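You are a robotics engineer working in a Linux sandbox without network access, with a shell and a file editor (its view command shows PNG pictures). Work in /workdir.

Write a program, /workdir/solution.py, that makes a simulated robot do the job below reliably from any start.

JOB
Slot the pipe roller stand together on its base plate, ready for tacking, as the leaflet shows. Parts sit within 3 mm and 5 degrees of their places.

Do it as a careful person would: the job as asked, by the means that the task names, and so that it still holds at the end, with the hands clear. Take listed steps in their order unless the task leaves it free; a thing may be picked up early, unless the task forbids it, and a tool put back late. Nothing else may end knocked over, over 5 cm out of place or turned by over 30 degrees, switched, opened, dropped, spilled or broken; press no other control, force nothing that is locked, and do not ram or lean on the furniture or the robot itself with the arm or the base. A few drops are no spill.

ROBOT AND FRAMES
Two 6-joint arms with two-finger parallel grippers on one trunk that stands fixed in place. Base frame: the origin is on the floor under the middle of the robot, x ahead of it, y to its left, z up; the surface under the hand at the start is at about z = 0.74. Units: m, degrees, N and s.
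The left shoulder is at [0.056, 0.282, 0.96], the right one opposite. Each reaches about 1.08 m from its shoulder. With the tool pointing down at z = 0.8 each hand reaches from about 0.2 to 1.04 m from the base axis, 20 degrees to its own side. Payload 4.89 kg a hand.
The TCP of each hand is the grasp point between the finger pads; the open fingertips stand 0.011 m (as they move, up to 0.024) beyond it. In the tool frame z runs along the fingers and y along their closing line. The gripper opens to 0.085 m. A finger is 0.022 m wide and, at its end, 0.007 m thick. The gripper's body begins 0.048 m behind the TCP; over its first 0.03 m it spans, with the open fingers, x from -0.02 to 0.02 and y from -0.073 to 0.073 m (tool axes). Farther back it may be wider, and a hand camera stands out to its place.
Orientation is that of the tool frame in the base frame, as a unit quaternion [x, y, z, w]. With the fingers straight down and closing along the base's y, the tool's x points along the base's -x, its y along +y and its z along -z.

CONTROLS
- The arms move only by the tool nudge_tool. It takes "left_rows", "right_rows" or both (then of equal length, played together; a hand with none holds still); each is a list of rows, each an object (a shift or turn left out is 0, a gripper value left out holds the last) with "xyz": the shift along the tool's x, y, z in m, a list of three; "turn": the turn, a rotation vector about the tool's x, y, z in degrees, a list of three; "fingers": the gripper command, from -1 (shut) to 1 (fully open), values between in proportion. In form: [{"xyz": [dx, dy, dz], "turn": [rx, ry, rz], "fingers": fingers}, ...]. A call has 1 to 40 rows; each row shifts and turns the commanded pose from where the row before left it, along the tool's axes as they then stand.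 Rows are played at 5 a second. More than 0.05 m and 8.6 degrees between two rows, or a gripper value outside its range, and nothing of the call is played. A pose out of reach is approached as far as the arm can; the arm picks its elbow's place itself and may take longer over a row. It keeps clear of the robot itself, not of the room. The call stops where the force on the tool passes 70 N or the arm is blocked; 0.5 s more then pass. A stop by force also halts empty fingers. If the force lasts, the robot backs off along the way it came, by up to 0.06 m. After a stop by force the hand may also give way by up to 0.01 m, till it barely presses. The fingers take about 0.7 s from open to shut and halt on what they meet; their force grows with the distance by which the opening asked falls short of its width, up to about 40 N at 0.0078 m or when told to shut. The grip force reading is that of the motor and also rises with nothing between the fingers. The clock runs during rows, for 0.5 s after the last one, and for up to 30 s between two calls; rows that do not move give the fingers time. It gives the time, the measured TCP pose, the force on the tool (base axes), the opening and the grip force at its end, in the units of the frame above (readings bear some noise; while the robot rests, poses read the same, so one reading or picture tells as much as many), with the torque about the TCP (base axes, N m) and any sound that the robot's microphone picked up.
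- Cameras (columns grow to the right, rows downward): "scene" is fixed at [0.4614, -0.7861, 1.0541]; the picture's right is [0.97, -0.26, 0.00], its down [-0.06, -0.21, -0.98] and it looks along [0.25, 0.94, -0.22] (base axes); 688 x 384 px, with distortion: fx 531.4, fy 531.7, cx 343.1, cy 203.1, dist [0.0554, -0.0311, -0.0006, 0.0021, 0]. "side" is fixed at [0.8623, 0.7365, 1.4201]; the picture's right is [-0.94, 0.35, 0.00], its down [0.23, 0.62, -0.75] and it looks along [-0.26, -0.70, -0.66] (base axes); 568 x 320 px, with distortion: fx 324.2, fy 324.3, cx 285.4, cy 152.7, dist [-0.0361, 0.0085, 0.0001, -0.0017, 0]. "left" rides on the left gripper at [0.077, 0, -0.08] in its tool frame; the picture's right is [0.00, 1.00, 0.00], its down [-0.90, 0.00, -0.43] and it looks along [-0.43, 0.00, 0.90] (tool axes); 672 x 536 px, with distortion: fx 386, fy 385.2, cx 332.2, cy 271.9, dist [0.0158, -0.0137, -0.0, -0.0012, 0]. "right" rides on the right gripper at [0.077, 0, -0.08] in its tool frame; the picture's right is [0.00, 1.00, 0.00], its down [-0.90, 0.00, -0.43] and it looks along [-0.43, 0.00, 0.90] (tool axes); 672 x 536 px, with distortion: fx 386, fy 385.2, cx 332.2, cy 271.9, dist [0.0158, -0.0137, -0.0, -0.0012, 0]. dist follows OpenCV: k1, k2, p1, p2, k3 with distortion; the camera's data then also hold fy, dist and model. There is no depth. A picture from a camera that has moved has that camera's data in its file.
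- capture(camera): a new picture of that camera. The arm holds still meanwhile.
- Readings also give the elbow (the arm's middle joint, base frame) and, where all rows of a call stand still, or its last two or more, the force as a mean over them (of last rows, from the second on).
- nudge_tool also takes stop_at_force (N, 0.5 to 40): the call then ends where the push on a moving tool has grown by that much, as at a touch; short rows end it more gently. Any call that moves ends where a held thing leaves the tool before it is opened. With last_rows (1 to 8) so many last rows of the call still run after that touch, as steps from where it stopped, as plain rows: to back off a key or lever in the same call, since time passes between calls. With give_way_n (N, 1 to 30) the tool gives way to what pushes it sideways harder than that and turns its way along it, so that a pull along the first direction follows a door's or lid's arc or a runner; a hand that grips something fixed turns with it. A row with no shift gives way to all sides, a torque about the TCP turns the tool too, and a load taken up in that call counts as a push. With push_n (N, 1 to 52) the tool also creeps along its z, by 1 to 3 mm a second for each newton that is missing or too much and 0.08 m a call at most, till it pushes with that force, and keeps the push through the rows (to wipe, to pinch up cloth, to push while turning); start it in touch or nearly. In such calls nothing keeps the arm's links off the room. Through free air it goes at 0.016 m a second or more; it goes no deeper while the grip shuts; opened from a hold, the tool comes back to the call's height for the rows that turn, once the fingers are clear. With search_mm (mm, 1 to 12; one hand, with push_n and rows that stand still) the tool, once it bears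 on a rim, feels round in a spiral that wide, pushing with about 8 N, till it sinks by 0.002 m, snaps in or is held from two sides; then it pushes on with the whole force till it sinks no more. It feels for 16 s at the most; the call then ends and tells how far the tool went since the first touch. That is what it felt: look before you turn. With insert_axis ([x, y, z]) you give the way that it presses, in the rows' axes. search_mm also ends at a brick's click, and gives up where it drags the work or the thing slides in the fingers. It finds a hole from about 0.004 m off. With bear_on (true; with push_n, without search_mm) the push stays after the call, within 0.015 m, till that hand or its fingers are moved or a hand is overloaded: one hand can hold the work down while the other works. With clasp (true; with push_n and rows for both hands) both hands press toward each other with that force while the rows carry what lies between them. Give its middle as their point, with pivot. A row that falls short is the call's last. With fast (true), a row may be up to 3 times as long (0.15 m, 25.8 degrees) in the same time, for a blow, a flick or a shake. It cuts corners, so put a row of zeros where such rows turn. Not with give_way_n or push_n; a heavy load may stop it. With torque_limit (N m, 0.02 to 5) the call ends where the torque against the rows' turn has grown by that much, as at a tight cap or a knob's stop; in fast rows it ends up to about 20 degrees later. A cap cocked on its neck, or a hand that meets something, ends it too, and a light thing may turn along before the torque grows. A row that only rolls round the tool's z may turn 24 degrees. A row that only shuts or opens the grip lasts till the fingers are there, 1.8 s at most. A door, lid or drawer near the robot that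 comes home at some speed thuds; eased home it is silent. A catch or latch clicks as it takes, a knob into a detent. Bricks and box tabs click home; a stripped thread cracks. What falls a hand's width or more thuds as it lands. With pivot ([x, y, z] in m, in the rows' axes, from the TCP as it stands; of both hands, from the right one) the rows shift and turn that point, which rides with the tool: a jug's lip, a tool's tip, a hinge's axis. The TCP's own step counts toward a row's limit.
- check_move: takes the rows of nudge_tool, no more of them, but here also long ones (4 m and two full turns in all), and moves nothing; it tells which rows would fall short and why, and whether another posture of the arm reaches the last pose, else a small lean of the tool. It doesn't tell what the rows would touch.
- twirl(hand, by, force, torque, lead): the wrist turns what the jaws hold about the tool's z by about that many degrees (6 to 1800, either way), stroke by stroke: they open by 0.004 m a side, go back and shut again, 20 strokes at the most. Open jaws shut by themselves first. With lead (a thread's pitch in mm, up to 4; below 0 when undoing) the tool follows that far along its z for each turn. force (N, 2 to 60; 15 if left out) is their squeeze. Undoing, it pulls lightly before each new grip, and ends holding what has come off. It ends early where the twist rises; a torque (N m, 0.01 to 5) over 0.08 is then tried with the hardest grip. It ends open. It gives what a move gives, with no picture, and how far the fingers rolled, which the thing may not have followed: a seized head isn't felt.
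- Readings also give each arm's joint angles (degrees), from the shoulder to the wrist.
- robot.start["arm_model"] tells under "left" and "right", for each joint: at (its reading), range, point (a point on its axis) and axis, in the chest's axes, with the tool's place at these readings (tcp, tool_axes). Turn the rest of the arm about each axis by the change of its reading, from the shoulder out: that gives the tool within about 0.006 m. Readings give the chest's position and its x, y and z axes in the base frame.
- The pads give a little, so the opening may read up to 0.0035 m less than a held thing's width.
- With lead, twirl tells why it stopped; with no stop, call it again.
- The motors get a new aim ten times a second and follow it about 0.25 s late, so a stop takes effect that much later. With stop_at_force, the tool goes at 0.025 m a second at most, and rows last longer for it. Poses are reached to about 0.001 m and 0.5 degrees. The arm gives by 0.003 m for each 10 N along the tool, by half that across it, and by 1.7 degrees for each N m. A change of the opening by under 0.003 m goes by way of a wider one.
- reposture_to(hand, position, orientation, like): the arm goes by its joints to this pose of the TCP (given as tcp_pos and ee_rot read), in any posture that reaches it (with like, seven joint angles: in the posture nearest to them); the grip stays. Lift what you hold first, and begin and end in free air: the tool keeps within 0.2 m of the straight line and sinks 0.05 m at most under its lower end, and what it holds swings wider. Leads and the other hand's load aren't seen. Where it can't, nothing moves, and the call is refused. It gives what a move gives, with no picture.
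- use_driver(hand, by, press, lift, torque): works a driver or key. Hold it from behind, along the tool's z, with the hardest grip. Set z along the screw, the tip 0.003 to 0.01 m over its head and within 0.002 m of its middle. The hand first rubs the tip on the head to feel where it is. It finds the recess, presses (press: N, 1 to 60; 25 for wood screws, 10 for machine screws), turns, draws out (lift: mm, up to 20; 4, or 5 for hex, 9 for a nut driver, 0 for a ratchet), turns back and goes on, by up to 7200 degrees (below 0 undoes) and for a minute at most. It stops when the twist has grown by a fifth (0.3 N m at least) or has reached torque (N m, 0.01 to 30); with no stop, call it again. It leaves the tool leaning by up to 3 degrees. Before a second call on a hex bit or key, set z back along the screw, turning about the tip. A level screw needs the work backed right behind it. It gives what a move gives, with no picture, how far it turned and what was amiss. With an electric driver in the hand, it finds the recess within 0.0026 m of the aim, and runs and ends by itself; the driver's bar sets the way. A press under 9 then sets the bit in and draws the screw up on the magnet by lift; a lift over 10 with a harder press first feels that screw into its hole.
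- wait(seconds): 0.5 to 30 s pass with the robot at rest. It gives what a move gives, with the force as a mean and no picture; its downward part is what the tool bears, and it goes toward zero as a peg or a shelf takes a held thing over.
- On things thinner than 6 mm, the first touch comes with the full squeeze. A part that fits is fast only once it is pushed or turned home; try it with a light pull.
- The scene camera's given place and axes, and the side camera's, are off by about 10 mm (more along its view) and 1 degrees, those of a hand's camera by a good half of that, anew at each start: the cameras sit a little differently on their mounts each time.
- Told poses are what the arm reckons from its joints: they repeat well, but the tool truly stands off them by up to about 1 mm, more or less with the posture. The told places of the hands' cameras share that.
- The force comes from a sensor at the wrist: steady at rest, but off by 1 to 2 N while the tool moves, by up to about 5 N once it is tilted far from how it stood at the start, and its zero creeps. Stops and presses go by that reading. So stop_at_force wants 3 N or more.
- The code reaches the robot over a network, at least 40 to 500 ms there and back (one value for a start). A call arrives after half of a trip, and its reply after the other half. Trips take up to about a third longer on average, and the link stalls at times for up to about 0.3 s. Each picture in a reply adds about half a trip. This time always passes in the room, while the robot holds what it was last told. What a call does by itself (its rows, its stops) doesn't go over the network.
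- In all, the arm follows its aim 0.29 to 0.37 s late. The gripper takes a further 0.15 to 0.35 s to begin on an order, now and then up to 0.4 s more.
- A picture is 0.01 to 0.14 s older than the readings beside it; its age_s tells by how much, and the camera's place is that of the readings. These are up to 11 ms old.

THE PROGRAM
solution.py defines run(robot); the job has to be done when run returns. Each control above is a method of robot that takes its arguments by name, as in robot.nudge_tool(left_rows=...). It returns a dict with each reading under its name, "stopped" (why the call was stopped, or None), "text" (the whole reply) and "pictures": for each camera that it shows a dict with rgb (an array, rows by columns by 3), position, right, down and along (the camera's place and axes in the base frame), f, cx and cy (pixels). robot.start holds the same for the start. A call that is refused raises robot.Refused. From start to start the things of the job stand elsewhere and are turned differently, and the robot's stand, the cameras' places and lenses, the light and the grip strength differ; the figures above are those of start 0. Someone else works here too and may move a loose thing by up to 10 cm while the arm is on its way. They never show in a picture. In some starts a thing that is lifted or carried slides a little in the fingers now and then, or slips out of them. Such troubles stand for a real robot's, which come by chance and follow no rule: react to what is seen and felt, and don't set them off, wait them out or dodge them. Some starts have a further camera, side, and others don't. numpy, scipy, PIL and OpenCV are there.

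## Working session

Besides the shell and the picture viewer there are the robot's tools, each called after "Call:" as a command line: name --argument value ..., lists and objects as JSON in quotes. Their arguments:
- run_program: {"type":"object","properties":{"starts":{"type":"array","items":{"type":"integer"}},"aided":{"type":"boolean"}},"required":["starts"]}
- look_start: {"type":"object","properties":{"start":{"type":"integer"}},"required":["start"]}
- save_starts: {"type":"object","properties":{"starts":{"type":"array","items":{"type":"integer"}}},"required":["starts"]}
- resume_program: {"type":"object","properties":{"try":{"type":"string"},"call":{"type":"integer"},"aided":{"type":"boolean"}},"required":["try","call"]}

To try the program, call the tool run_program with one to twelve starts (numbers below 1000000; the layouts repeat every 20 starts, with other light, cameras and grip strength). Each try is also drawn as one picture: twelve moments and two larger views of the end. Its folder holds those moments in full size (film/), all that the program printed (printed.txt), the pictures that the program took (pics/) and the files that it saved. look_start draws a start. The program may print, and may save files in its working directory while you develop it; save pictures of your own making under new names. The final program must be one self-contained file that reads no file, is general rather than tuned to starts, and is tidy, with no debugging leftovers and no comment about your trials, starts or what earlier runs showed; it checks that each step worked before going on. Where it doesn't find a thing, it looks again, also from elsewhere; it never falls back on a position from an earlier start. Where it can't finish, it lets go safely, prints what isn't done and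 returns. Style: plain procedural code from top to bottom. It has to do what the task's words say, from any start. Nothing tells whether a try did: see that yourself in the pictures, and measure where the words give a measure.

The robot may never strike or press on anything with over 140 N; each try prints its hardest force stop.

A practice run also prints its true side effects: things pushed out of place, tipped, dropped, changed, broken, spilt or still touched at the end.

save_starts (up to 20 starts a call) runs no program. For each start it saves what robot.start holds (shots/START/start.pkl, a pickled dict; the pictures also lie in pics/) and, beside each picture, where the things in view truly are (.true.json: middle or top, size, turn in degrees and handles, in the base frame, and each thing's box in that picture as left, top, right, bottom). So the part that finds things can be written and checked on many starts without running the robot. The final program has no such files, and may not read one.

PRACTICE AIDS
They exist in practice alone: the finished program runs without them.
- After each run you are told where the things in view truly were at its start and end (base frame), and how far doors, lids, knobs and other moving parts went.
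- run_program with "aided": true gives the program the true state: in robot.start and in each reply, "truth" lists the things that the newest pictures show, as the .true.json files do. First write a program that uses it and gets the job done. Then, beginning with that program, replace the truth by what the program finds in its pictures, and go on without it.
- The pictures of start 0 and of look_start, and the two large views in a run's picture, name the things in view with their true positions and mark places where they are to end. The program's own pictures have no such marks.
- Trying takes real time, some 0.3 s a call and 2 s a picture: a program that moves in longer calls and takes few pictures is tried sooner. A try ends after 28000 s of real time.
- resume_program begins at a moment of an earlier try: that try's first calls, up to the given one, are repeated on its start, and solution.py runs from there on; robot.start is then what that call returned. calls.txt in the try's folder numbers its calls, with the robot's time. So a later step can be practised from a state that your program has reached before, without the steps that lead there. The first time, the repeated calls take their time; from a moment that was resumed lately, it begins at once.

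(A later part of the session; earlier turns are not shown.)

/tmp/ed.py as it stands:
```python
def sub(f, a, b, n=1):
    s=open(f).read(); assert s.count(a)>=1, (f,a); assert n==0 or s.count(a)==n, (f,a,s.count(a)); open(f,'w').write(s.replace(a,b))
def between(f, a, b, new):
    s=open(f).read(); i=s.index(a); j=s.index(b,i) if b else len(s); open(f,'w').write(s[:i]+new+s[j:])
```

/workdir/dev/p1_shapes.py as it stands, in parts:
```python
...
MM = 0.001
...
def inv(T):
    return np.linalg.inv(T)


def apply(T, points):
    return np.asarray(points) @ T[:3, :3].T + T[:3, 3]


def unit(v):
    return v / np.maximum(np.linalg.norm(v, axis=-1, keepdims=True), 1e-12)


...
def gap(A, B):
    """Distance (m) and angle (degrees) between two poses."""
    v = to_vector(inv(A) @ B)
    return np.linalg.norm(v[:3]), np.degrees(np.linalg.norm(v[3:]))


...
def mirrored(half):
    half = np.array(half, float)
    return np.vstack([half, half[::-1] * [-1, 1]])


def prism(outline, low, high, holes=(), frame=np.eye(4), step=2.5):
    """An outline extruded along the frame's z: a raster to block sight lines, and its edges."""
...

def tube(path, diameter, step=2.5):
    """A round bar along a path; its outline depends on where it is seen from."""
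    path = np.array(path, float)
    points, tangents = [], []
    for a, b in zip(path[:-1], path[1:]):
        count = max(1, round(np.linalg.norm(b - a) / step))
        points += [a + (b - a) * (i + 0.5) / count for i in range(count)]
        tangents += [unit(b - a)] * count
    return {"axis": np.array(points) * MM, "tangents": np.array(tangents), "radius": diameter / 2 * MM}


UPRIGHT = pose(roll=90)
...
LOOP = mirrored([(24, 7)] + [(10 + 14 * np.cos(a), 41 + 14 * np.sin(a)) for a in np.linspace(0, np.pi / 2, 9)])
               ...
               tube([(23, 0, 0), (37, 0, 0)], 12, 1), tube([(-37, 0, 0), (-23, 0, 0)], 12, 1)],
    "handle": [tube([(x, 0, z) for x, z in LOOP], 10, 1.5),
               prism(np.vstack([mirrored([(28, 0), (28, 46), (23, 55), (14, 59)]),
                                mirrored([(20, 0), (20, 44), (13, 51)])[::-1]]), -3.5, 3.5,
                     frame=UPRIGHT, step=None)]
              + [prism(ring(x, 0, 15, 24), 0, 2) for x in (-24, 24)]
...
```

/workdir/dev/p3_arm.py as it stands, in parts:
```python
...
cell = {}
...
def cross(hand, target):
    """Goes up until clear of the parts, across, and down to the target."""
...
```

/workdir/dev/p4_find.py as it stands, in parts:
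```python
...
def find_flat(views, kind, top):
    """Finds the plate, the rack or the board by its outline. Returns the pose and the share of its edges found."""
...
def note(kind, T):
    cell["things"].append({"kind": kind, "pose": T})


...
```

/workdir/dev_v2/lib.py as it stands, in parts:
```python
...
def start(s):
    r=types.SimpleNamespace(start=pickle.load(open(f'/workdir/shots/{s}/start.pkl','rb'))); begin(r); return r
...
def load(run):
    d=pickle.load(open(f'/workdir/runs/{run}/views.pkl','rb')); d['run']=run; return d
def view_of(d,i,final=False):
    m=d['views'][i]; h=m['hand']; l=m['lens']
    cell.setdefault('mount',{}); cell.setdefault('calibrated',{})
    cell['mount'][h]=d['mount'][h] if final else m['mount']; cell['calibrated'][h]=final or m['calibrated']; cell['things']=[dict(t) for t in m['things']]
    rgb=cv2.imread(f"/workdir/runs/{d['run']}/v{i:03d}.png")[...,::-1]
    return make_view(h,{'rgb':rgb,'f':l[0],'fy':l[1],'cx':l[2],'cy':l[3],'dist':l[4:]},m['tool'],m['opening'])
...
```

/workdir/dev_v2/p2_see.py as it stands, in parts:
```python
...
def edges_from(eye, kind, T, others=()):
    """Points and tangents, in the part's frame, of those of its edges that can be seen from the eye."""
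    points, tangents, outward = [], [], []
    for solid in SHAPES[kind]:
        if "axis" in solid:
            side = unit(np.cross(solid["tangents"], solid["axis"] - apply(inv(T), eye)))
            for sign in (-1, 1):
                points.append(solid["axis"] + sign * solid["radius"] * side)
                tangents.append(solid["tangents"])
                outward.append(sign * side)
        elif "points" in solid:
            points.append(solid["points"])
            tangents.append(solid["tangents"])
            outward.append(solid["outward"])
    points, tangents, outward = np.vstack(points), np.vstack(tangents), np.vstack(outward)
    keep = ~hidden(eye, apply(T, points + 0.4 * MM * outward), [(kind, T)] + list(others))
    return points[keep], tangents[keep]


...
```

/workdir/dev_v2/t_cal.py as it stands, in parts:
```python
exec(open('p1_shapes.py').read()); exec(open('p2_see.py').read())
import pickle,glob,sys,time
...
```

```bash
cd /workdir; cat dev/hook_log.py dev/hook_drop.py dev/lib.py dev/cases.py dev/t_fall.py dev/t_flat.py; cat /tmp/ed.py /tmp/ev.sh; ls runs | tail -30
```

```text
# ================= development hooks
import pickle as _pk, time as _tm, traceback as _tb
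np.set_printoptions(precision=2, suppress=True, linewidth=220)
_L = {'f': None, 'views': [], 'truth': None, 'n': 0}
def _log(*a):
    if _L['f'] is None: _L['f'] = open('log.txt', 'w')
    print('%6.1f' % cell.get('reading', {}).get('t', 0), *a, file=_L['f'], flush=True)
def _v(T): return to_vector(T) / spread(1, 1, 1, 1, 1, 1)
class _Proxy:
    def __init__(s, r): s.r = r; s.start = r.start; s.Refused = r.Refused
    def __getattr__(s, n):
        f = getattr(s.r, n)
        def g(**k):
            r = f(**k); _L['n'] += 1
            if 'truth' in r and r['truth'] and n == 'capture': _L['truth'] = r['truth']
            if n == 'nudge_tool':
                h = 'left' if 'left_rows' in k else 'right'
                o = {a: b for a, b in k.items() if 'rows' not in a and a != 'insert_axis'}
                if o or r['stopped'] or 'fingers' in k[h + '_rows'][0]:
                    _log('  #%d' % _L['n'], h, o, 'p', np.array(r[h + '_tcp_pos']) * 1000, 'F', r[h + '_force'], 'w', r[h + '_gripper_width'], (r['stopped'] or '').replace('the force on the tool changed by as much as was asked','TOUCH').split(';')[0][:110])
                    if 'search_mm' in k or 'push_n' in k: _log('     ', [l for l in r['text'].split('\n') if not l.startswith(('left','right','chest','t:'))])
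            elif n != 'capture': _log('  #%d' % _L['n'], n, k, r.get('stopped'))
            return r
        return g
def _wrap(name, show):
    f = globals()[name]
    def g(*a, **k):
        t = _tm.process_time(); r = f(*a, **k); s = show(r, *a, **k)
        if s is not None: _log(name, s, '[%.1fs]' % (_tm.process_time() - t))
        return r
    globals()[name] = g
def _look(r, hand):
    _L['views'].append({'hand': hand, 'tool': r['tool'], 'opening': r['opening'], 'mount': cell['mount'][hand], 'calibrated': cell['calibrated'][hand], 'lens': r['lens'],
                        'things': [dict(t) for t in cell['things']], 'truth': _L['truth'], 'call': _L['n'], 'fits': []})
    r['index'] = len(_L['views']) - 1
    cv2.imwrite('v%03d.png' % r['index'], _L['rgb'][..., ::-1])
    _L['views'][-1]['t'] = cell['reading']['t']
_mv = make_view
def make_view(hand, picture, T, opening):
    _L['rgb'] = picture['rgb']; return _mv(hand, picture, T, opening)
def _locate(r, view, kind, T, *a, **k):
    if 'index' in view: _L['views'][view['index']]['fits'].append((kind, T, r[0], r[1]))
    return 'v%s %s d=%s share %.2f' % (view.get('index'), kind, _v(inv(T) @ r[0]), r[1])
_wrap('look', _look); _wrap('locate', _locate)
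_wrap('calibrate', lambda r, h: '%s %s mount %s plate %s' % (h, r, _v(inv(_L['m0'][h]) @ cell['mount'][h]), _v(plate_pose())))
def _route(r, *a):
    if not r: return 'none'
    p, q = r
    return '%s %s at %s lean %.0f -> %s lean %.0f %s cost %.1f tool lean %.0f/%.0f grip %s w%s' % (q['way'], p['kind'], p['pose'][:3, 3] * 1000, lean_of(p['pose']), q['place'][:2, 3] * 1000, lean_of(q['place']), q['hand'], q['cost'],
        180 - lean_of(p['pose'] @ q['turn'] @ q['grip']), 180 - lean_of(q['place'] @ q['grip']), _v(q['grip']).round(), q['width'])
_wrap('next_step', _route); _wrap('next_transfer', lambda r, p, g, h=None: _route(r) if h else None)
for _n in ('grasp', 'pick', 'place', 'advance', 'inspect_nut'): _wrap(_n, lambda r, *a: '==> %s' % bool(r))
_wrap('hand_over', lambda r, *a: '==> %s' % r['way'])
_wrap('inspect_fallen', lambda r, k, s: '%s v%d spot %s ==> %s %s best %.2f truth %s' % (k, len(_L['views']) - 3, s * 1000, r, (_v(cell['things'][-1]['pose']), lean_of(cell['things'][-1]['pose'])) if r else '', _L.pop('best', 0),
      [(t['centre'], t['yaw'], t['tilt']) for t in (_L['truth'] or []) if k in t['name']]))
def _ff(r, views, *a):
    if len(views) == 3: _L['best'] = max([_L.get('best', 0)] + [s for _, s in r])
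    else: return [((T[:3, 3] * 1000).round().tolist(), round(s, 2)) for T, s in sorted(r, key=lambda f: -f[1])[:4]]
_wrap('fit_fallen', _ff)
_wrap('set_down', lambda r, *a: 'done')
def _tr(T, kind):
    c = [t for t in (_L['truth'] or []) if kind in t['name'] and np.linalg.norm(np.array(t['centre'][:2]) - T[:2, 3]) < 0.02]
    return [(t['centre'], t['yaw'], t['tilt']) for t in c]
_wrap('fit_nut', lambda r, v, s: 'v%d %s yaw %.0f lean %.0f share %.2f truth %s' % (v[0]['index'], (r[0] @ NUT_MIDDLE)[:3, 3] * 1000, yaw_of(r[0]), lean_of(r[0]), r[1], _tr(r[0], 'nut')))
_rv, _rf = review, refine
def refine(*a, **k):
    r = _rf(*a, **k); _L.setdefault('shares', []).append(round(r[1], 2)); return r
def review(hand, part):
    before = part['pose']; r = _rv(hand, part)
    _log('review ==>', r, 'seated' if 'seat' in part else 'NOT SEATED', part['kind'], _v(inv(before) @ part['pose']), _L['shares'][-3:], _tr(before, part['kind']))
    return r
_wrap('find_flat', lambda r, v, k, t: '%s %s %.2f' % (k, None if r[0] is None else _v(r[0]), r[1]))
_wrap('find_leaflet', lambda r, v: '%s %.2f' % (_v(of_kind('leaflet')[0]['pose']), r))
_wrap('find_nuts', lambda r, v: '%s' % [(t['pose'][:3, 3] * 1000).round().tolist() for t in of_kind('nut')])
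_wrap('find_in_holder', lambda r, k, v: '%s %s' % (k, [_v(t['pose'])[[0, 1, 2, 5]].round(1).tolist() for t in of_kind(k)]))
_begin = begin
def begin(robot):
    _begin(robot); _L['m0'] = dict(cell['mount'])
_run = run
def run(robot):
    t = _tm.time()
    try: _run(_Proxy(robot))
    except Exception:
        _log(_tb.format_exc()); print(_tb.format_exc()[-600:])
    finally:
        _pk.dump({'views': _L['views'], 'things': cell.get('things'), 'mount': cell.get('mount')}, open('views.pkl', 'wb'))
        print('t=%.0f real=%.0f views=%d' % (cell['reading']['t'], _tm.time() - t, len(_L['views'])))

# ================= practice harness: lets parts go on the way, to exercise the recovery
_drops = {'cheek': 1, 'web': 1, 'roller': 1, 'handle': 1}
_pick = pick
def pick(part, route):
    kind, hand = part['kind'], route['hand']
    if not _drops.get(kind) or astray(part): return _pick(part, route)
    rng = _L.setdefault('rng', np.random.default_rng(int(abs(cell['mount']['left'][0, 3]) * 1e9)))
    _drops[kind] -= 1
    if not grasp(part, route): return False
    if rng.random() < 0.35:
        move(hand, raised(cell['aim'][hand], rng.uniform(0.03, 0.07)), step=0.012)
    else:
        move(hand, raised(cell['aim'][hand], HOVER), step=0.012)
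        A, B = at_height(cell['aim'][hand], cell['table'] + 0.17), at_height(plate_pose() @ route['place'] @ route['grip'], cell['table'] + 0.17)
        cross(hand, A @ from_vector(to_vector(inv(A) @ B) * rng.uniform(0, 1)))
    _log('HARNESS lets go of', kind, 'at', tool(hand)[:3, 3] * 1000)
    set_fingers(hand, (route['width'] + 8) * MM); set_fingers(hand, 0)
    part['pose'] = tool(hand) @ inv(route['grip'])
    return False
_fit_all = fit_all
def fit_all(kind):
    if kind != 'nut':
        for _ in range(missing(kind) + 5):
            if missing(kind) and not advance(kind):
                _L['sb'] = _L.get('sb', 0) + 1
                find_again(kind, _L['sb'])
        _log('FIT_ALL', kind, 'missing', missing(kind))
    return True
import glob,pickle,json,time,types,os
for _f in sorted(glob.glob(os.path.dirname(os.path.abspath(__file__))+'/p[0-9]_*.py')): exec(compile(open(_f).read(),_f,'exec'))
np.set_printoptions(precision=2, suppress=True, linewidth=200)
def start(s):
    r=types.SimpleNamespace(start=pickle.load(open(f'/workdir/shots/{s}/start.pkl','rb'))); begin(r); return r
def truth(s):
    seen={}
    for f in glob.glob(f'/workdir/shots/{s}/pics/*.true.json'):
        for t in json.load(open(f))['things']: seen[(t['name'],tuple(t['centre']))]=t
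    return [seen[k] for k in sorted(seen)]
def draw(v,things,others=(),sc=1,im=None,gain=1):
    if im is None: im=cv2.resize(np.clip(v['image'][...,::-1]*gain,0,255).astype(np.uint8),None,fx=sc,fy=sc,interpolation=cv2.INTER_CUBIC)
    for i,(kind,T) in enumerate(things):
        P,_=visible_edges(v,kind,T,list(others)+things[:i]+things[i+1:])
        for u in (project(v,apply(T,P))+.5)*sc-.5: cv2.circle(im,tuple(np.round(u*16).astype(int)),6,(0,255,0),-1,cv2.LINE_AA,4)
    for c in cv2.findContours(cv2.resize(v['free'],None,fx=sc,fy=sc).round().astype(np.uint8),cv2.RETR_LIST,1)[0]: cv2.polylines(im,[c],True,(255,0,255),1)
    return im
def sheet(ims,cols,f='/tmp/a.png'):
    h=max(i.shape[0] for i in ims); w=max(i.shape[1] for i in ims)
    ims=[np.pad(i,((0,h-i.shape[0]),(0,w-i.shape[1]),(0,0))) for i in ims]
    while len(ims)%cols: ims.append(np.zeros_like(ims[0]))
    cv2.imwrite(f,np.vstack([np.hstack(ims[i:i+cols]) for i in range(0,len(ims),cols)]))
CAL0={'left':[3.85,1.82,-3.54,0.15,-0.5,-0.54],'right':[0.69,2.31,5.27,0.79,-0.22,-0.03]}
def old(f,h):
    a=np.radians(25.5); M=np.eye(4); M[:3,:3]=np.array([[0,1,0],[-np.cos(a),0,-np.sin(a)],[-np.sin(a),0,np.cos(a)]]).T; M[:3,3]=0.077,0,-0.08
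    d=pickle.load(open('/workdir/runs/'+f+'.pkl','rb')); cell['reading']=d['r']
    cell['mount'][h]=M@from_vector(np.array(CAL0[h])*spread(1,1,1,1,1,1)); cell['calibrated'][h]=True
    return make_view(h,d['pic'],tool(h),opening_of(h))
KIND={'coppered weld nut':'nut','cross web':'web','loop handle':'handle','notched side cheek':'cheek','orange roller':'roller','slotted base plate':'plate'}
def from_truth(ts):
    out=[]
    for t in ts:
        x,y,z=t['centre']; k=KIND.get(t['name'])
        if k=='plate': T=pose(x,y,z+.004,t['yaw'])
        elif k=='nut': T=pose(x,y,z-.0035,t['yaw']+90)
        elif k=='web': T=pose(x,y,z-.0185,t['yaw'])
        elif k=='cheek': T=pose(x,y,z-.0305,t['yaw'])
        elif k=='handle': T=pose(x,y,z-.0265,t['yaw']+90)
        elif k=='roller': T=pose(x,y,z,t['yaw']+90)
        elif 'leaflet' in t['name']: k='leaflet'; T=pose(x,y,.74,t['yaw'])@pose(y=-.0965)
        else: continue
        out.append({'kind':k,'pose':T})
    w=[t['pose'][:3,3] for t in out if t['kind'] in('web','cheek')]
    if len(w)==5: out.append({'kind':'rack','pose':pose(*np.mean(w,0)[:2],.75,90)})
    w=[t['pose'][:3,3] for t in out if t['kind']=='roller']
    if len(w)==2: out.append({'kind':'board','pose':pose(*(np.mean(w,0)[:2]-[.06,0]),.752)})
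    return out
def load(run):
    d=pickle.load(open(f'/workdir/runs/{run}/views.pkl','rb')); d['run']=run; return d
def view_of(d,i,final=False):
    m=d['views'][i]; h=m['hand']; l=m['lens']
    cell.setdefault('mount',{}); cell.setdefault('calibrated',{})
    cell['mount'][h]=d['mount'][h] if final else m['mount']; cell['calibrated'][h]=final or m['calibrated']; cell['things']=[dict(t) for t in m['things']]
    rgb=cv2.imread(f"/workdir/runs/{d['run']}/v{i:03d}.png")[...,::-1]
    return make_view(h,{'rgb':rgb,'f':l[0],'fy':l[1],'cx':l[2],'cy':l[3],'dist':l[4:]},m['tool'],m['opening'])
V=lambda T:to_vector(T)/spread(1,1,1,1,1,1)
from lib import *
import re
def cases(runs):
    out=[]
    for run in runs:
        d=load(run)
        for l in open(f'/workdir/runs/{run}/log.txt'):
            m=re.search(r'inspect_fallen (\w+) v(\d+) spot \[([^]]*)\]',l)
            if not m: continue
            kind,i,spot=m[1],int(m[2]),np.array(m[3].split(),float)/1000
            known=[t['pose'] for t in d['views'][i]['things'] if t['kind']==kind]
            off={'web':.0185,'cheek':.0305,'handle':.0265,'roller':0}[kind]
            seen={}
            for j in range(max(0,i-13),i+3):
                if d['views'][j]['t']>d['views'][i]['t']-160:
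                    for t in d['views'][j]['truth'] or []:
                        if kind in t['name']: seen[tuple(t['centre'])]=t
            tr=[t for t in seen.values() if all(np.linalg.norm((K@pose(z=off))[:3,3]-t['centre'])>.012 for K in known)]
            out.append(dict(run=run,d=d,kind=kind,i=i,spot=spot,truth=tr,off=off))
    return out
if __name__=='__main__':
    cs=cases([f'013_start{s}' for s in range(200,208)]); print(len(cs))
    done=set(); ims=[]
    for c in cs:
        for t in c['truth']:
            key=(c['run'],c['kind'],tuple(np.round(np.array(t['centre'][:2])/.01)))
            if key in done or np.linalg.norm(np.array(t['centre'][:2])-c['spot'][:2])>.12: continue
            done.add(key); start(0); v=view_of(c['d'],c['i']+1)
            u=project(v,np.array([t['centre']]))[0].astype(int)
            im=np.pad(np.clip(v['image'][...,::-1]*1.2,0,255).astype(np.uint8),((300,300),(300,300),(0,0)))[u[1]+160:u[1]+440,u[0]+160:u[0]+440].copy()
            if im.shape!=(280,280,3): continue
            cv2.putText(im,f"{c['run'][-3:]} v{c['i']} {c['kind']} t{t['tilt']}",(3,14),0,.5,(0,255,0),1); ims.append(im)
    sheet(ims,7); print(len(ims))
from cases import *
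import sys
cs=cases([f'013_start{s}' for s in range(200,208)])
seen=set()
for n,c in enumerate(cs):
    key=(c['run'],c['kind'],tuple((c['spot'][:2]/.08).round()))
    if key in seen: continue
    seen.add(key)
    if len(seen)%2!=int(sys.argv[1]): continue
    if c['run'][-3:] in ('205','206') and c['kind'] in ('web',): continue
    start(0); vs=[view_of(c['d'],c['i']+k) for k in range(3)]; kind,spot=c['kind'],c['spot']; t0=time.time()
    us=[unexplained(v) for v in vs]; span=np.arange(-48,48)
    edges=edge_map(us, spot[0] + GRID[0] * span, spot[1] + GRID[1] * span, cell["table"] + GRID[2] * np.arange(24))
    rs=rests_of(kind); res=[]
    for k,rest in enumerate(rs[:14]):
        for T in scan(edges,kind,rest,range(0,360,5),2):
            T,share,_=refine(vs,kind,T,spread(5,5,5,0 if kind=='roller' else 8,8,8),scenery(),(5,4,3,2,1.5,1,1))
            if not is_new(kind,T): continue
            err=min([np.linalg.norm((T@pose(z=c['off']))[:3,3]-t['centre']) for t in c['truth']],default=1)
            res.append((novelty(us,kind,T),share,err,k,lean_of(T)))
    near=[(np.round(np.array(t['centre'][:2])-spot[:2],2).tolist(),t['tilt']) for t in c['truth'] if np.abs(np.array(t['centre'][:2])-spot[:2]).max()<.12]
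    f=lambda L:'n%.2f s%.2f e%.0f k%d l%.0f'%(lambda r:(r[0],r[1],r[2]*1000,r[3],r[4]))(max(L)) if L else '-'
    print(c['run'][-3:],c['i'],kind,'TRUE',f([r for r in res if r[2]<.004]),'| FALSE',f([r for r in res if r[2]>=.004]),near,flush=True)
from lib import *
import sys
rng=np.random.default_rng(1)
for s in map(int,sys.argv[1:]):
    start(s); base=from_truth(truth(s)); line=f'{s}:'; t0=time.time()
    for kind in ('cheek','web','handle'):
      for rep in range(2):
        cell['things']=[dict(t) for t in base]
        for k in PARTS:
            if k==kind: break
            for p,seat in zip(of_kind(k),seats_of(k)): p['seat']=seat; p['pose']=plate_pose()@seat
        part=of_kind(kind)[0]
        while True:
            T=pose(rng.uniform(.45,.85),rng.uniform(-.45,.45),.74+(.0025 if kind!='handle' else .006),rng.uniform(0,360),0,90)
            P=apply(T,edges_from([0,0,20],kind,np.eye(4))[0])
            if clearance(P[None]+[0,0,.003],scenery(part))[0]>.0005: break
        part['pose']=T; step=next_step(kind)
        if not step or step[0] is not part: line+=f' {kind[0]}NONE{(T[:2,3]*1000).round()}'; continue
        r=step[1]; part['pose']=plate_pose()@r['place']; g=r['hand']
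        q=next_transfer([part],usual_grips(kind,(0,)),[other_hand(g)])
        line+=f" {kind[0]}{r['cost']:.1f}{g[0]}>"+(f"{q[1]['cost']:.1f}/{180-lean_of(q[1]['grip']):.0f}" if q else 'NOTAKER')
    print(line,'%.0fs'%(time.time()-t0),flush=True)
def sub(f, a, b, n=1):
    s=open(f).read(); assert s.count(a)>=1, (f,a); assert n==0 or s.count(a)==n, (f,a,s.count(a)); open(f,'w').write(s.replace(a,b))
def between(f, a, b, new):
    s=open(f).read(); i=s.index(a); j=s.index(b,i) if b else len(s); open(f,'w').write(s[:i]+new+s[j:])
#!/bin/bash
grep -E "HARNESS|FIT_ALL|next_step|inspect_fallen|hand_over|review|left the tool|Traceback|grasp ==> False|place ==> False|refused|70 N" /workdir/runs/$1/log.txt | sed -E 's/ +/ /g; s/np.float64//g; s/array//g; s/truth.*//; s/ \[[0-9.]+s\]//; s/\.[0-9]+([], ])/\1/g; s/ grip \[.*//; s/(review ==> \w+ (NOT )?\w+ \w+).*/\1/; s/next_step //; s/inspect_fallen/insp/; s/-> \[[^]]*\] lean [0-9]+ //' | cut -c1-${2:-130} | uniq -f1
010_start107
010_start108
010_start110
010_start111
010_start112
010_start114
010_start115
010_start116
010_start117
011_start105
011_start106
011_start107
011_start108
011_start114
011_start121
011_start123
011_start125
011_start130
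011_start134
011_start137
011_start139
012_start0
013_start200
013_start201
013_start202
013_start203
013_start204
013_start205
013_start206
013_start207
```

```bash
cd /workdir/dev; cat > t_base.py <<'EOF'
from lib import *
import sys
runs=sorted(os.path.basename(r) for r in glob.glob('/workdir/runs/01[013]_*') if os.path.exists(r+'/views.pkl'))
for run in runs[int(sys.argv[1])::2]:
    d=load(run); start(0); t0=time.time()
    if len(d['views'])<26: continue
    ref={t['kind']:t['pose'] for t in d['views'][25]['things']}
    vs=[view_of(d,i) for i in range(6)]; cell['things']=[]
    line=run
    T,s=find_flat(vs,'plate',.008); line+=' plate %.2f e%.1f'%(s,gap(T,ref['plate'])[0]*1000)
    vs=[view_of(d,i,True) for i in range(6)]; cell['things']=[{'kind':k,'pose':ref[k]} for k in ('plate','leaflet')]
    for k,top in (('board',.012),('rack',.010)):
        T,s=find_flat(vs,k,top); line+=' %s %.2f e%.1f'%(k,s,gap(T,ref[k])[0]*1000 if T is not None else -1); note(k,ref[k])
    print(line,'%.0fs'%(time.time()-t0),flush=True)
EOF
export OMP_NUM_THREADS=1; python t_base.py 0 > /tmp/a0 2>&1 & python t_base.py 1 > /tmp/a1 2>&1; wait; cat /tmp/a0 /tmp/a1
```

```text
010_start104 plate 0.88 e6.0 board 0.92 e0.6 rack 0.66 e1.0 4s
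010_start106 plate 0.88 e8.7 board 0.84 e2.2 rack 0.65 e1.2 4s
010_start108 plate 0.91 e5.6 board 0.88 e0.7 rack 0.67 e0.1 3s
010_start111 plate 0.85 e7.9 board 0.89 e1.1 rack 0.63 e1.8 3s
010_start114 plate 0.83 e8.4 board 0.95 e0.5 rack 0.61 e0.7 3s
010_start116 plate 0.86 e10.2 board 0.76 e0.6 rack 0.69 e1.0 3s
011_start105 plate 0.85 e10.5 board 0.90 e0.9 rack 0.63 e0.5 3s
011_start107 plate 0.83 e7.6 board 0.82 e0.8 rack 0.64 e0.8 3s
011_start114 plate 0.83 e8.4 board 0.95 e0.2 rack 0.60 e1.3 4s
011_start123 plate 0.87 e4.6 board 0.89 e0.7 rack 0.64 e1.1 3s
011_start130 plate 0.86 e3.6 board 0.85 e5.9 rack 0.67 e1.0 3s
011_start137 plate 0.88 e5.0 board 0.89 e0.5 rack 0.68 e2.6 3s
013_start200 plate 0.87 e8.1 board 0.91 e0.6 rack 0.63 e1.3 3s
013_start202 plate 0.79 e12.2 board 0.79 e0.6 rack 0.63 e0.8 4s
013_start204 plate 0.78 e4.7 board 0.92 e0.5 rack 0.57 e1.7 4s
013_start206 plate 0.87 e9.5 board 0.81 e1.6 rack 0.63 e0.9 3s
010_start105 plate 0.85 e11.3 board 0.90 e0.3 rack 0.58 e14.0 4s
010_start107 plate 0.83 e7.6 board 0.81 e0.9 rack 0.66 e0.3 4s
010_start110 plate 0.87 e7.2 board 0.89 e0.7 rack 0.62 e0.6 4s
010_start112 plate 0.80 e12.5 board 0.84 e1.0 rack 0.63 e1.7 3s
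010_start115 plate 0.88 e19.3 board 0.88 e0.8 rack 0.65 e0.4 3s
010_start117 plate 0.87 e9.0 board 0.91 e0.7 rack 0.64 e0.6 3s
011_start106 plate 0.89 e8.6 board 0.85 e1.6 rack 0.66 e1.2 3s
011_start108 plate 0.91 e5.5 board 0.80 e1.2 rack 0.66 e1.6 3s
011_start121 plate 0.89 e15.2 board 0.90 e0.8 rack 0.63 e1.9 4s
011_start125 plate 0.73 e6.9 board 0.90 e0.8 rack 0.59 e9.1 3s
011_start134 plate 0.83 e10.6 board 0.85 e0.9 rack 0.62 e0.8 3s
011_start139 plate 0.84 e4.1 board 0.89 e0.5 rack 0.51 e5.5 3s
013_start201 plate 0.88 e8.0 board 0.88 e0.9 rack 0.63 e1.8 3s
013_start203 plate 0.73 e12.2 board 0.90 e0.5 rack 0.55 e0.6 4s
013_start205 plate 0.76 e10.7 board 0.90 e1.0 rack 0.53 e1.5 4s
013_start207 plate 0.83 e12.6 board 0.81 e1.1 rack 0.62 e0.4 4s
```

```bash
cd /workdir/dev; cp -r /workdir/dev /workdir/dev_v3; cat > /tmp/e1.py <<'EOF'
import sys; sys.path.insert(0,'/tmp')
from ed import *
sub('p1_shapes.py','''def tube(path, diameter, step=2.5):
    """A round bar along a path; its outline depends on where it is seen from."""''','''def tube(path, diameter, step=2.5, glint=0):
    """A round bar along a path, or the glint that runs this high over a level one. Its outline depends on the eye."""''')
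sub('p1_shapes.py','''    return {"axis": np.array(points) * MM, "tangents": np.array(tangents), "radius": diameter / 2 * MM}''',
'''    return {"axis": np.array(points) * MM, "tangents": np.array(tangents), "radius": diameter / 2 * MM,
            "glint": glint * MM}''')
sub('p1_shapes.py','''    "handle": [tube([(x, 0, z) for x, z in LOOP], 10, 1.5),
               prism(np.vstack([mirrored([(28, 0), (28, 46), (23, 55), (14, 59)]),
                                mirrored([(20, 0), (20, 44), (13, 51)])[::-1]]), -3.5, 3.5,
                     frame=UPRIGHT, step=None)]''','''    "handle": [tube([(x, 0, z) for x, z in LOOP], 10, 1.5), tube([(x, 0, z) for x, z in LOOP], 2.8, 2, glint=2.9),
               prism(np.vstack([mirrored([(27.5, 0), (27.5, 45), (22.5, 54), (13, 58.5)]),
                                mirrored([(20.5, 0), (20.5, 44), (13, 51.5)])[::-1]]), -3, 3,
                     frame=UPRIGHT, step=None)]''')
between('p2_see.py','''        if "axis" in solid:
            side''','''        elif "points" in solid:''','''        if "axis" in solid:
            shown = solid["glint"] * np.abs(solid["tangents"] @ T[2, :3]) <= solid["glint"] / 2
            axis, along = solid["axis"][shown] + solid["glint"] * T[2, :3], solid["tangents"][shown]
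            toward = unit(apply(inv(T), eye) - axis)
            for side in (unit(np.cross(along, toward)), unit(np.cross(toward, along))):
                points.append(axis + solid["radius"] * side)
                tangents.append(along)
                outward.append(15 * toward if solid["glint"] else side)
''')
EOF
python /tmp/e1.py; sed -i 's/    if c\[.run.\]\[-3:\] in (.205.,.206.) and c\[.kind.\] in (.web.,): continue/    if len(sys.argv)>2 and c["kind"] not in sys.argv[2:]: continue/' t_fall.py; grep -n "argv" t_fall.py
export OMP_NUM_THREADS=1; time (python t_fall.py 0 handle > /tmp/a0 2>&1 & python t_fall.py 1 handle > /tmp/a1 2>&1; wait); cat /tmp/a0 /tmp/a1 | sort
```

```text
9:    if len(seen)%2!=int(sys.argv[1]): continue
10:    if len(sys.argv)>2 and c["kind"] not in sys.argv[2:]: continue
200 223 handle TRUE - | FALSE n0.12 s0.24 e212 k7 l118 []
200 238 handle TRUE n0.51 s0.56 e3 k2 l105 | FALSE n0.49 s0.58 e5 k10 l100 [([-0.05, -0.04], 93)]
200 241 handle TRUE - | FALSE n0.19 s0.25 e170 k7 l120 []
200 254 handle TRUE - | FALSE n0.32 s0.41 e623 k3 l7 []
200 257 handle TRUE - | FALSE n0.13 s0.38 e391 k3 l0 []
200 271 handle TRUE - | FALSE n0.15 s0.32 e408 k4 l85 []
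200 294 handle TRUE - | FALSE n0.19 s0.35 e424 k5 l90 []
200 300 handle TRUE - | FALSE n0.36 s0.37 e623 k13 l11 []
201 144 handle TRUE - | FALSE n0.15 s0.39 e529 k10 l102 []
201 154 handle TRUE n0.52 s0.50 e2 k12 l93 | FALSE n0.49 s0.48 e5 k0 l94 [([0.05, 0.09], 91), ([0.01, 0.01], 93)]
201 177 handle TRUE - | FALSE n0.14 s0.27 e608 k4 l89 []
201 203 handle TRUE - | FALSE n0.22 s0.23 e311 k9 l79 []
201 216 handle TRUE - | FALSE n0.38 s0.35 e809 k13 l12 []
202 119 handle TRUE - | FALSE n0.13 s0.32 e471 k10 l103 []
202 134 handle TRUE - | FALSE n0.18 s0.51 e189 k1 l73 []
202 174 handle TRUE - | FALSE n0.15 s0.48 e638 k0 l90 []
202 177 handle TRUE n0.54 s0.60 e2 k2 l99 | FALSE n0.49 s0.46 e7 k7 l117 [([0.01, 0.01], 91)]
203 102 handle TRUE - | FALSE n0.08 s0.40 e246 k1 l73 []
203 112 handle TRUE - | FALSE n0.17 s0.41 e197 k12 l100 []
204 162 handle TRUE - | FALSE n0.11 s0.25 e497 k9 l75 []
204 173 handle TRUE - | FALSE n0.34 s0.35 e765 k8 l15 []
204 176 handle TRUE n0.52 s0.81 e1 k13 l0 | FALSE n0.35 s0.57 e5 k8 l11 [([0.0, 0.02], 0)]
204 179 handle TRUE - | FALSE n0.15 s0.31 e568 k12 l105 []
204 238 handle TRUE - | FALSE n0.12 s0.32 e571 k2 l107 []
204 241 handle TRUE - | FALSE n0.43 s0.35 e759 k13 l11 []
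204 258 handle TRUE - | FALSE n0.08 s0.24 e553 k12 l103 []
205 368 handle TRUE n0.53 s0.57 e1 k4 l91 | FALSE n0.46 s0.47 e6 k7 l116 [([-0.0, -0.04], 93)]
205 371 handle TRUE n0.53 s0.60 e2 k5 l88 | FALSE n0.50 s0.58 e6 k4 l88 [([0.01, -0.01], 93)]
205 389 handle TRUE - | FALSE n0.19 s0.36 e458 k10 l108 []
205 395 handle TRUE - | FALSE n0.16 s0.35 e566 k4 l86 []
205 405 handle TRUE - | FALSE n0.14 s0.31 e672 k5 l90 []
205 430 handle TRUE - | FALSE n0.32 s0.35 e920 k12 l105 []
205 459 handle TRUE - | FALSE n0.15 s0.39 e560 k0 l91 []
206 342 handle TRUE n0.55 s0.71 e4 k5 l88 | FALSE n0.54 s0.68 e4 k4 l87 [([0.0, 0.0], 90)]
206 345 handle TRUE n0.53 s0.67 e3 k4 l84 | FALSE n0.40 s0.53 e7 k7 l116 [([0.09, -0.02], 90)]
206 360 handle TRUE - | FALSE n0.18 s0.23 e91 k0 l88 [([-0.07, -0.09], 0), ([-0.07, -0.09], 0)]
207 227 handle TRUE n0.55 s0.76 e0 k3 l0 | FALSE n0.29 s0.41 e9 k8 l15 [([-0.0, 0.0], 0)]
real	2m29.250s
user	4m31.443s
sys	0m0.454s
```

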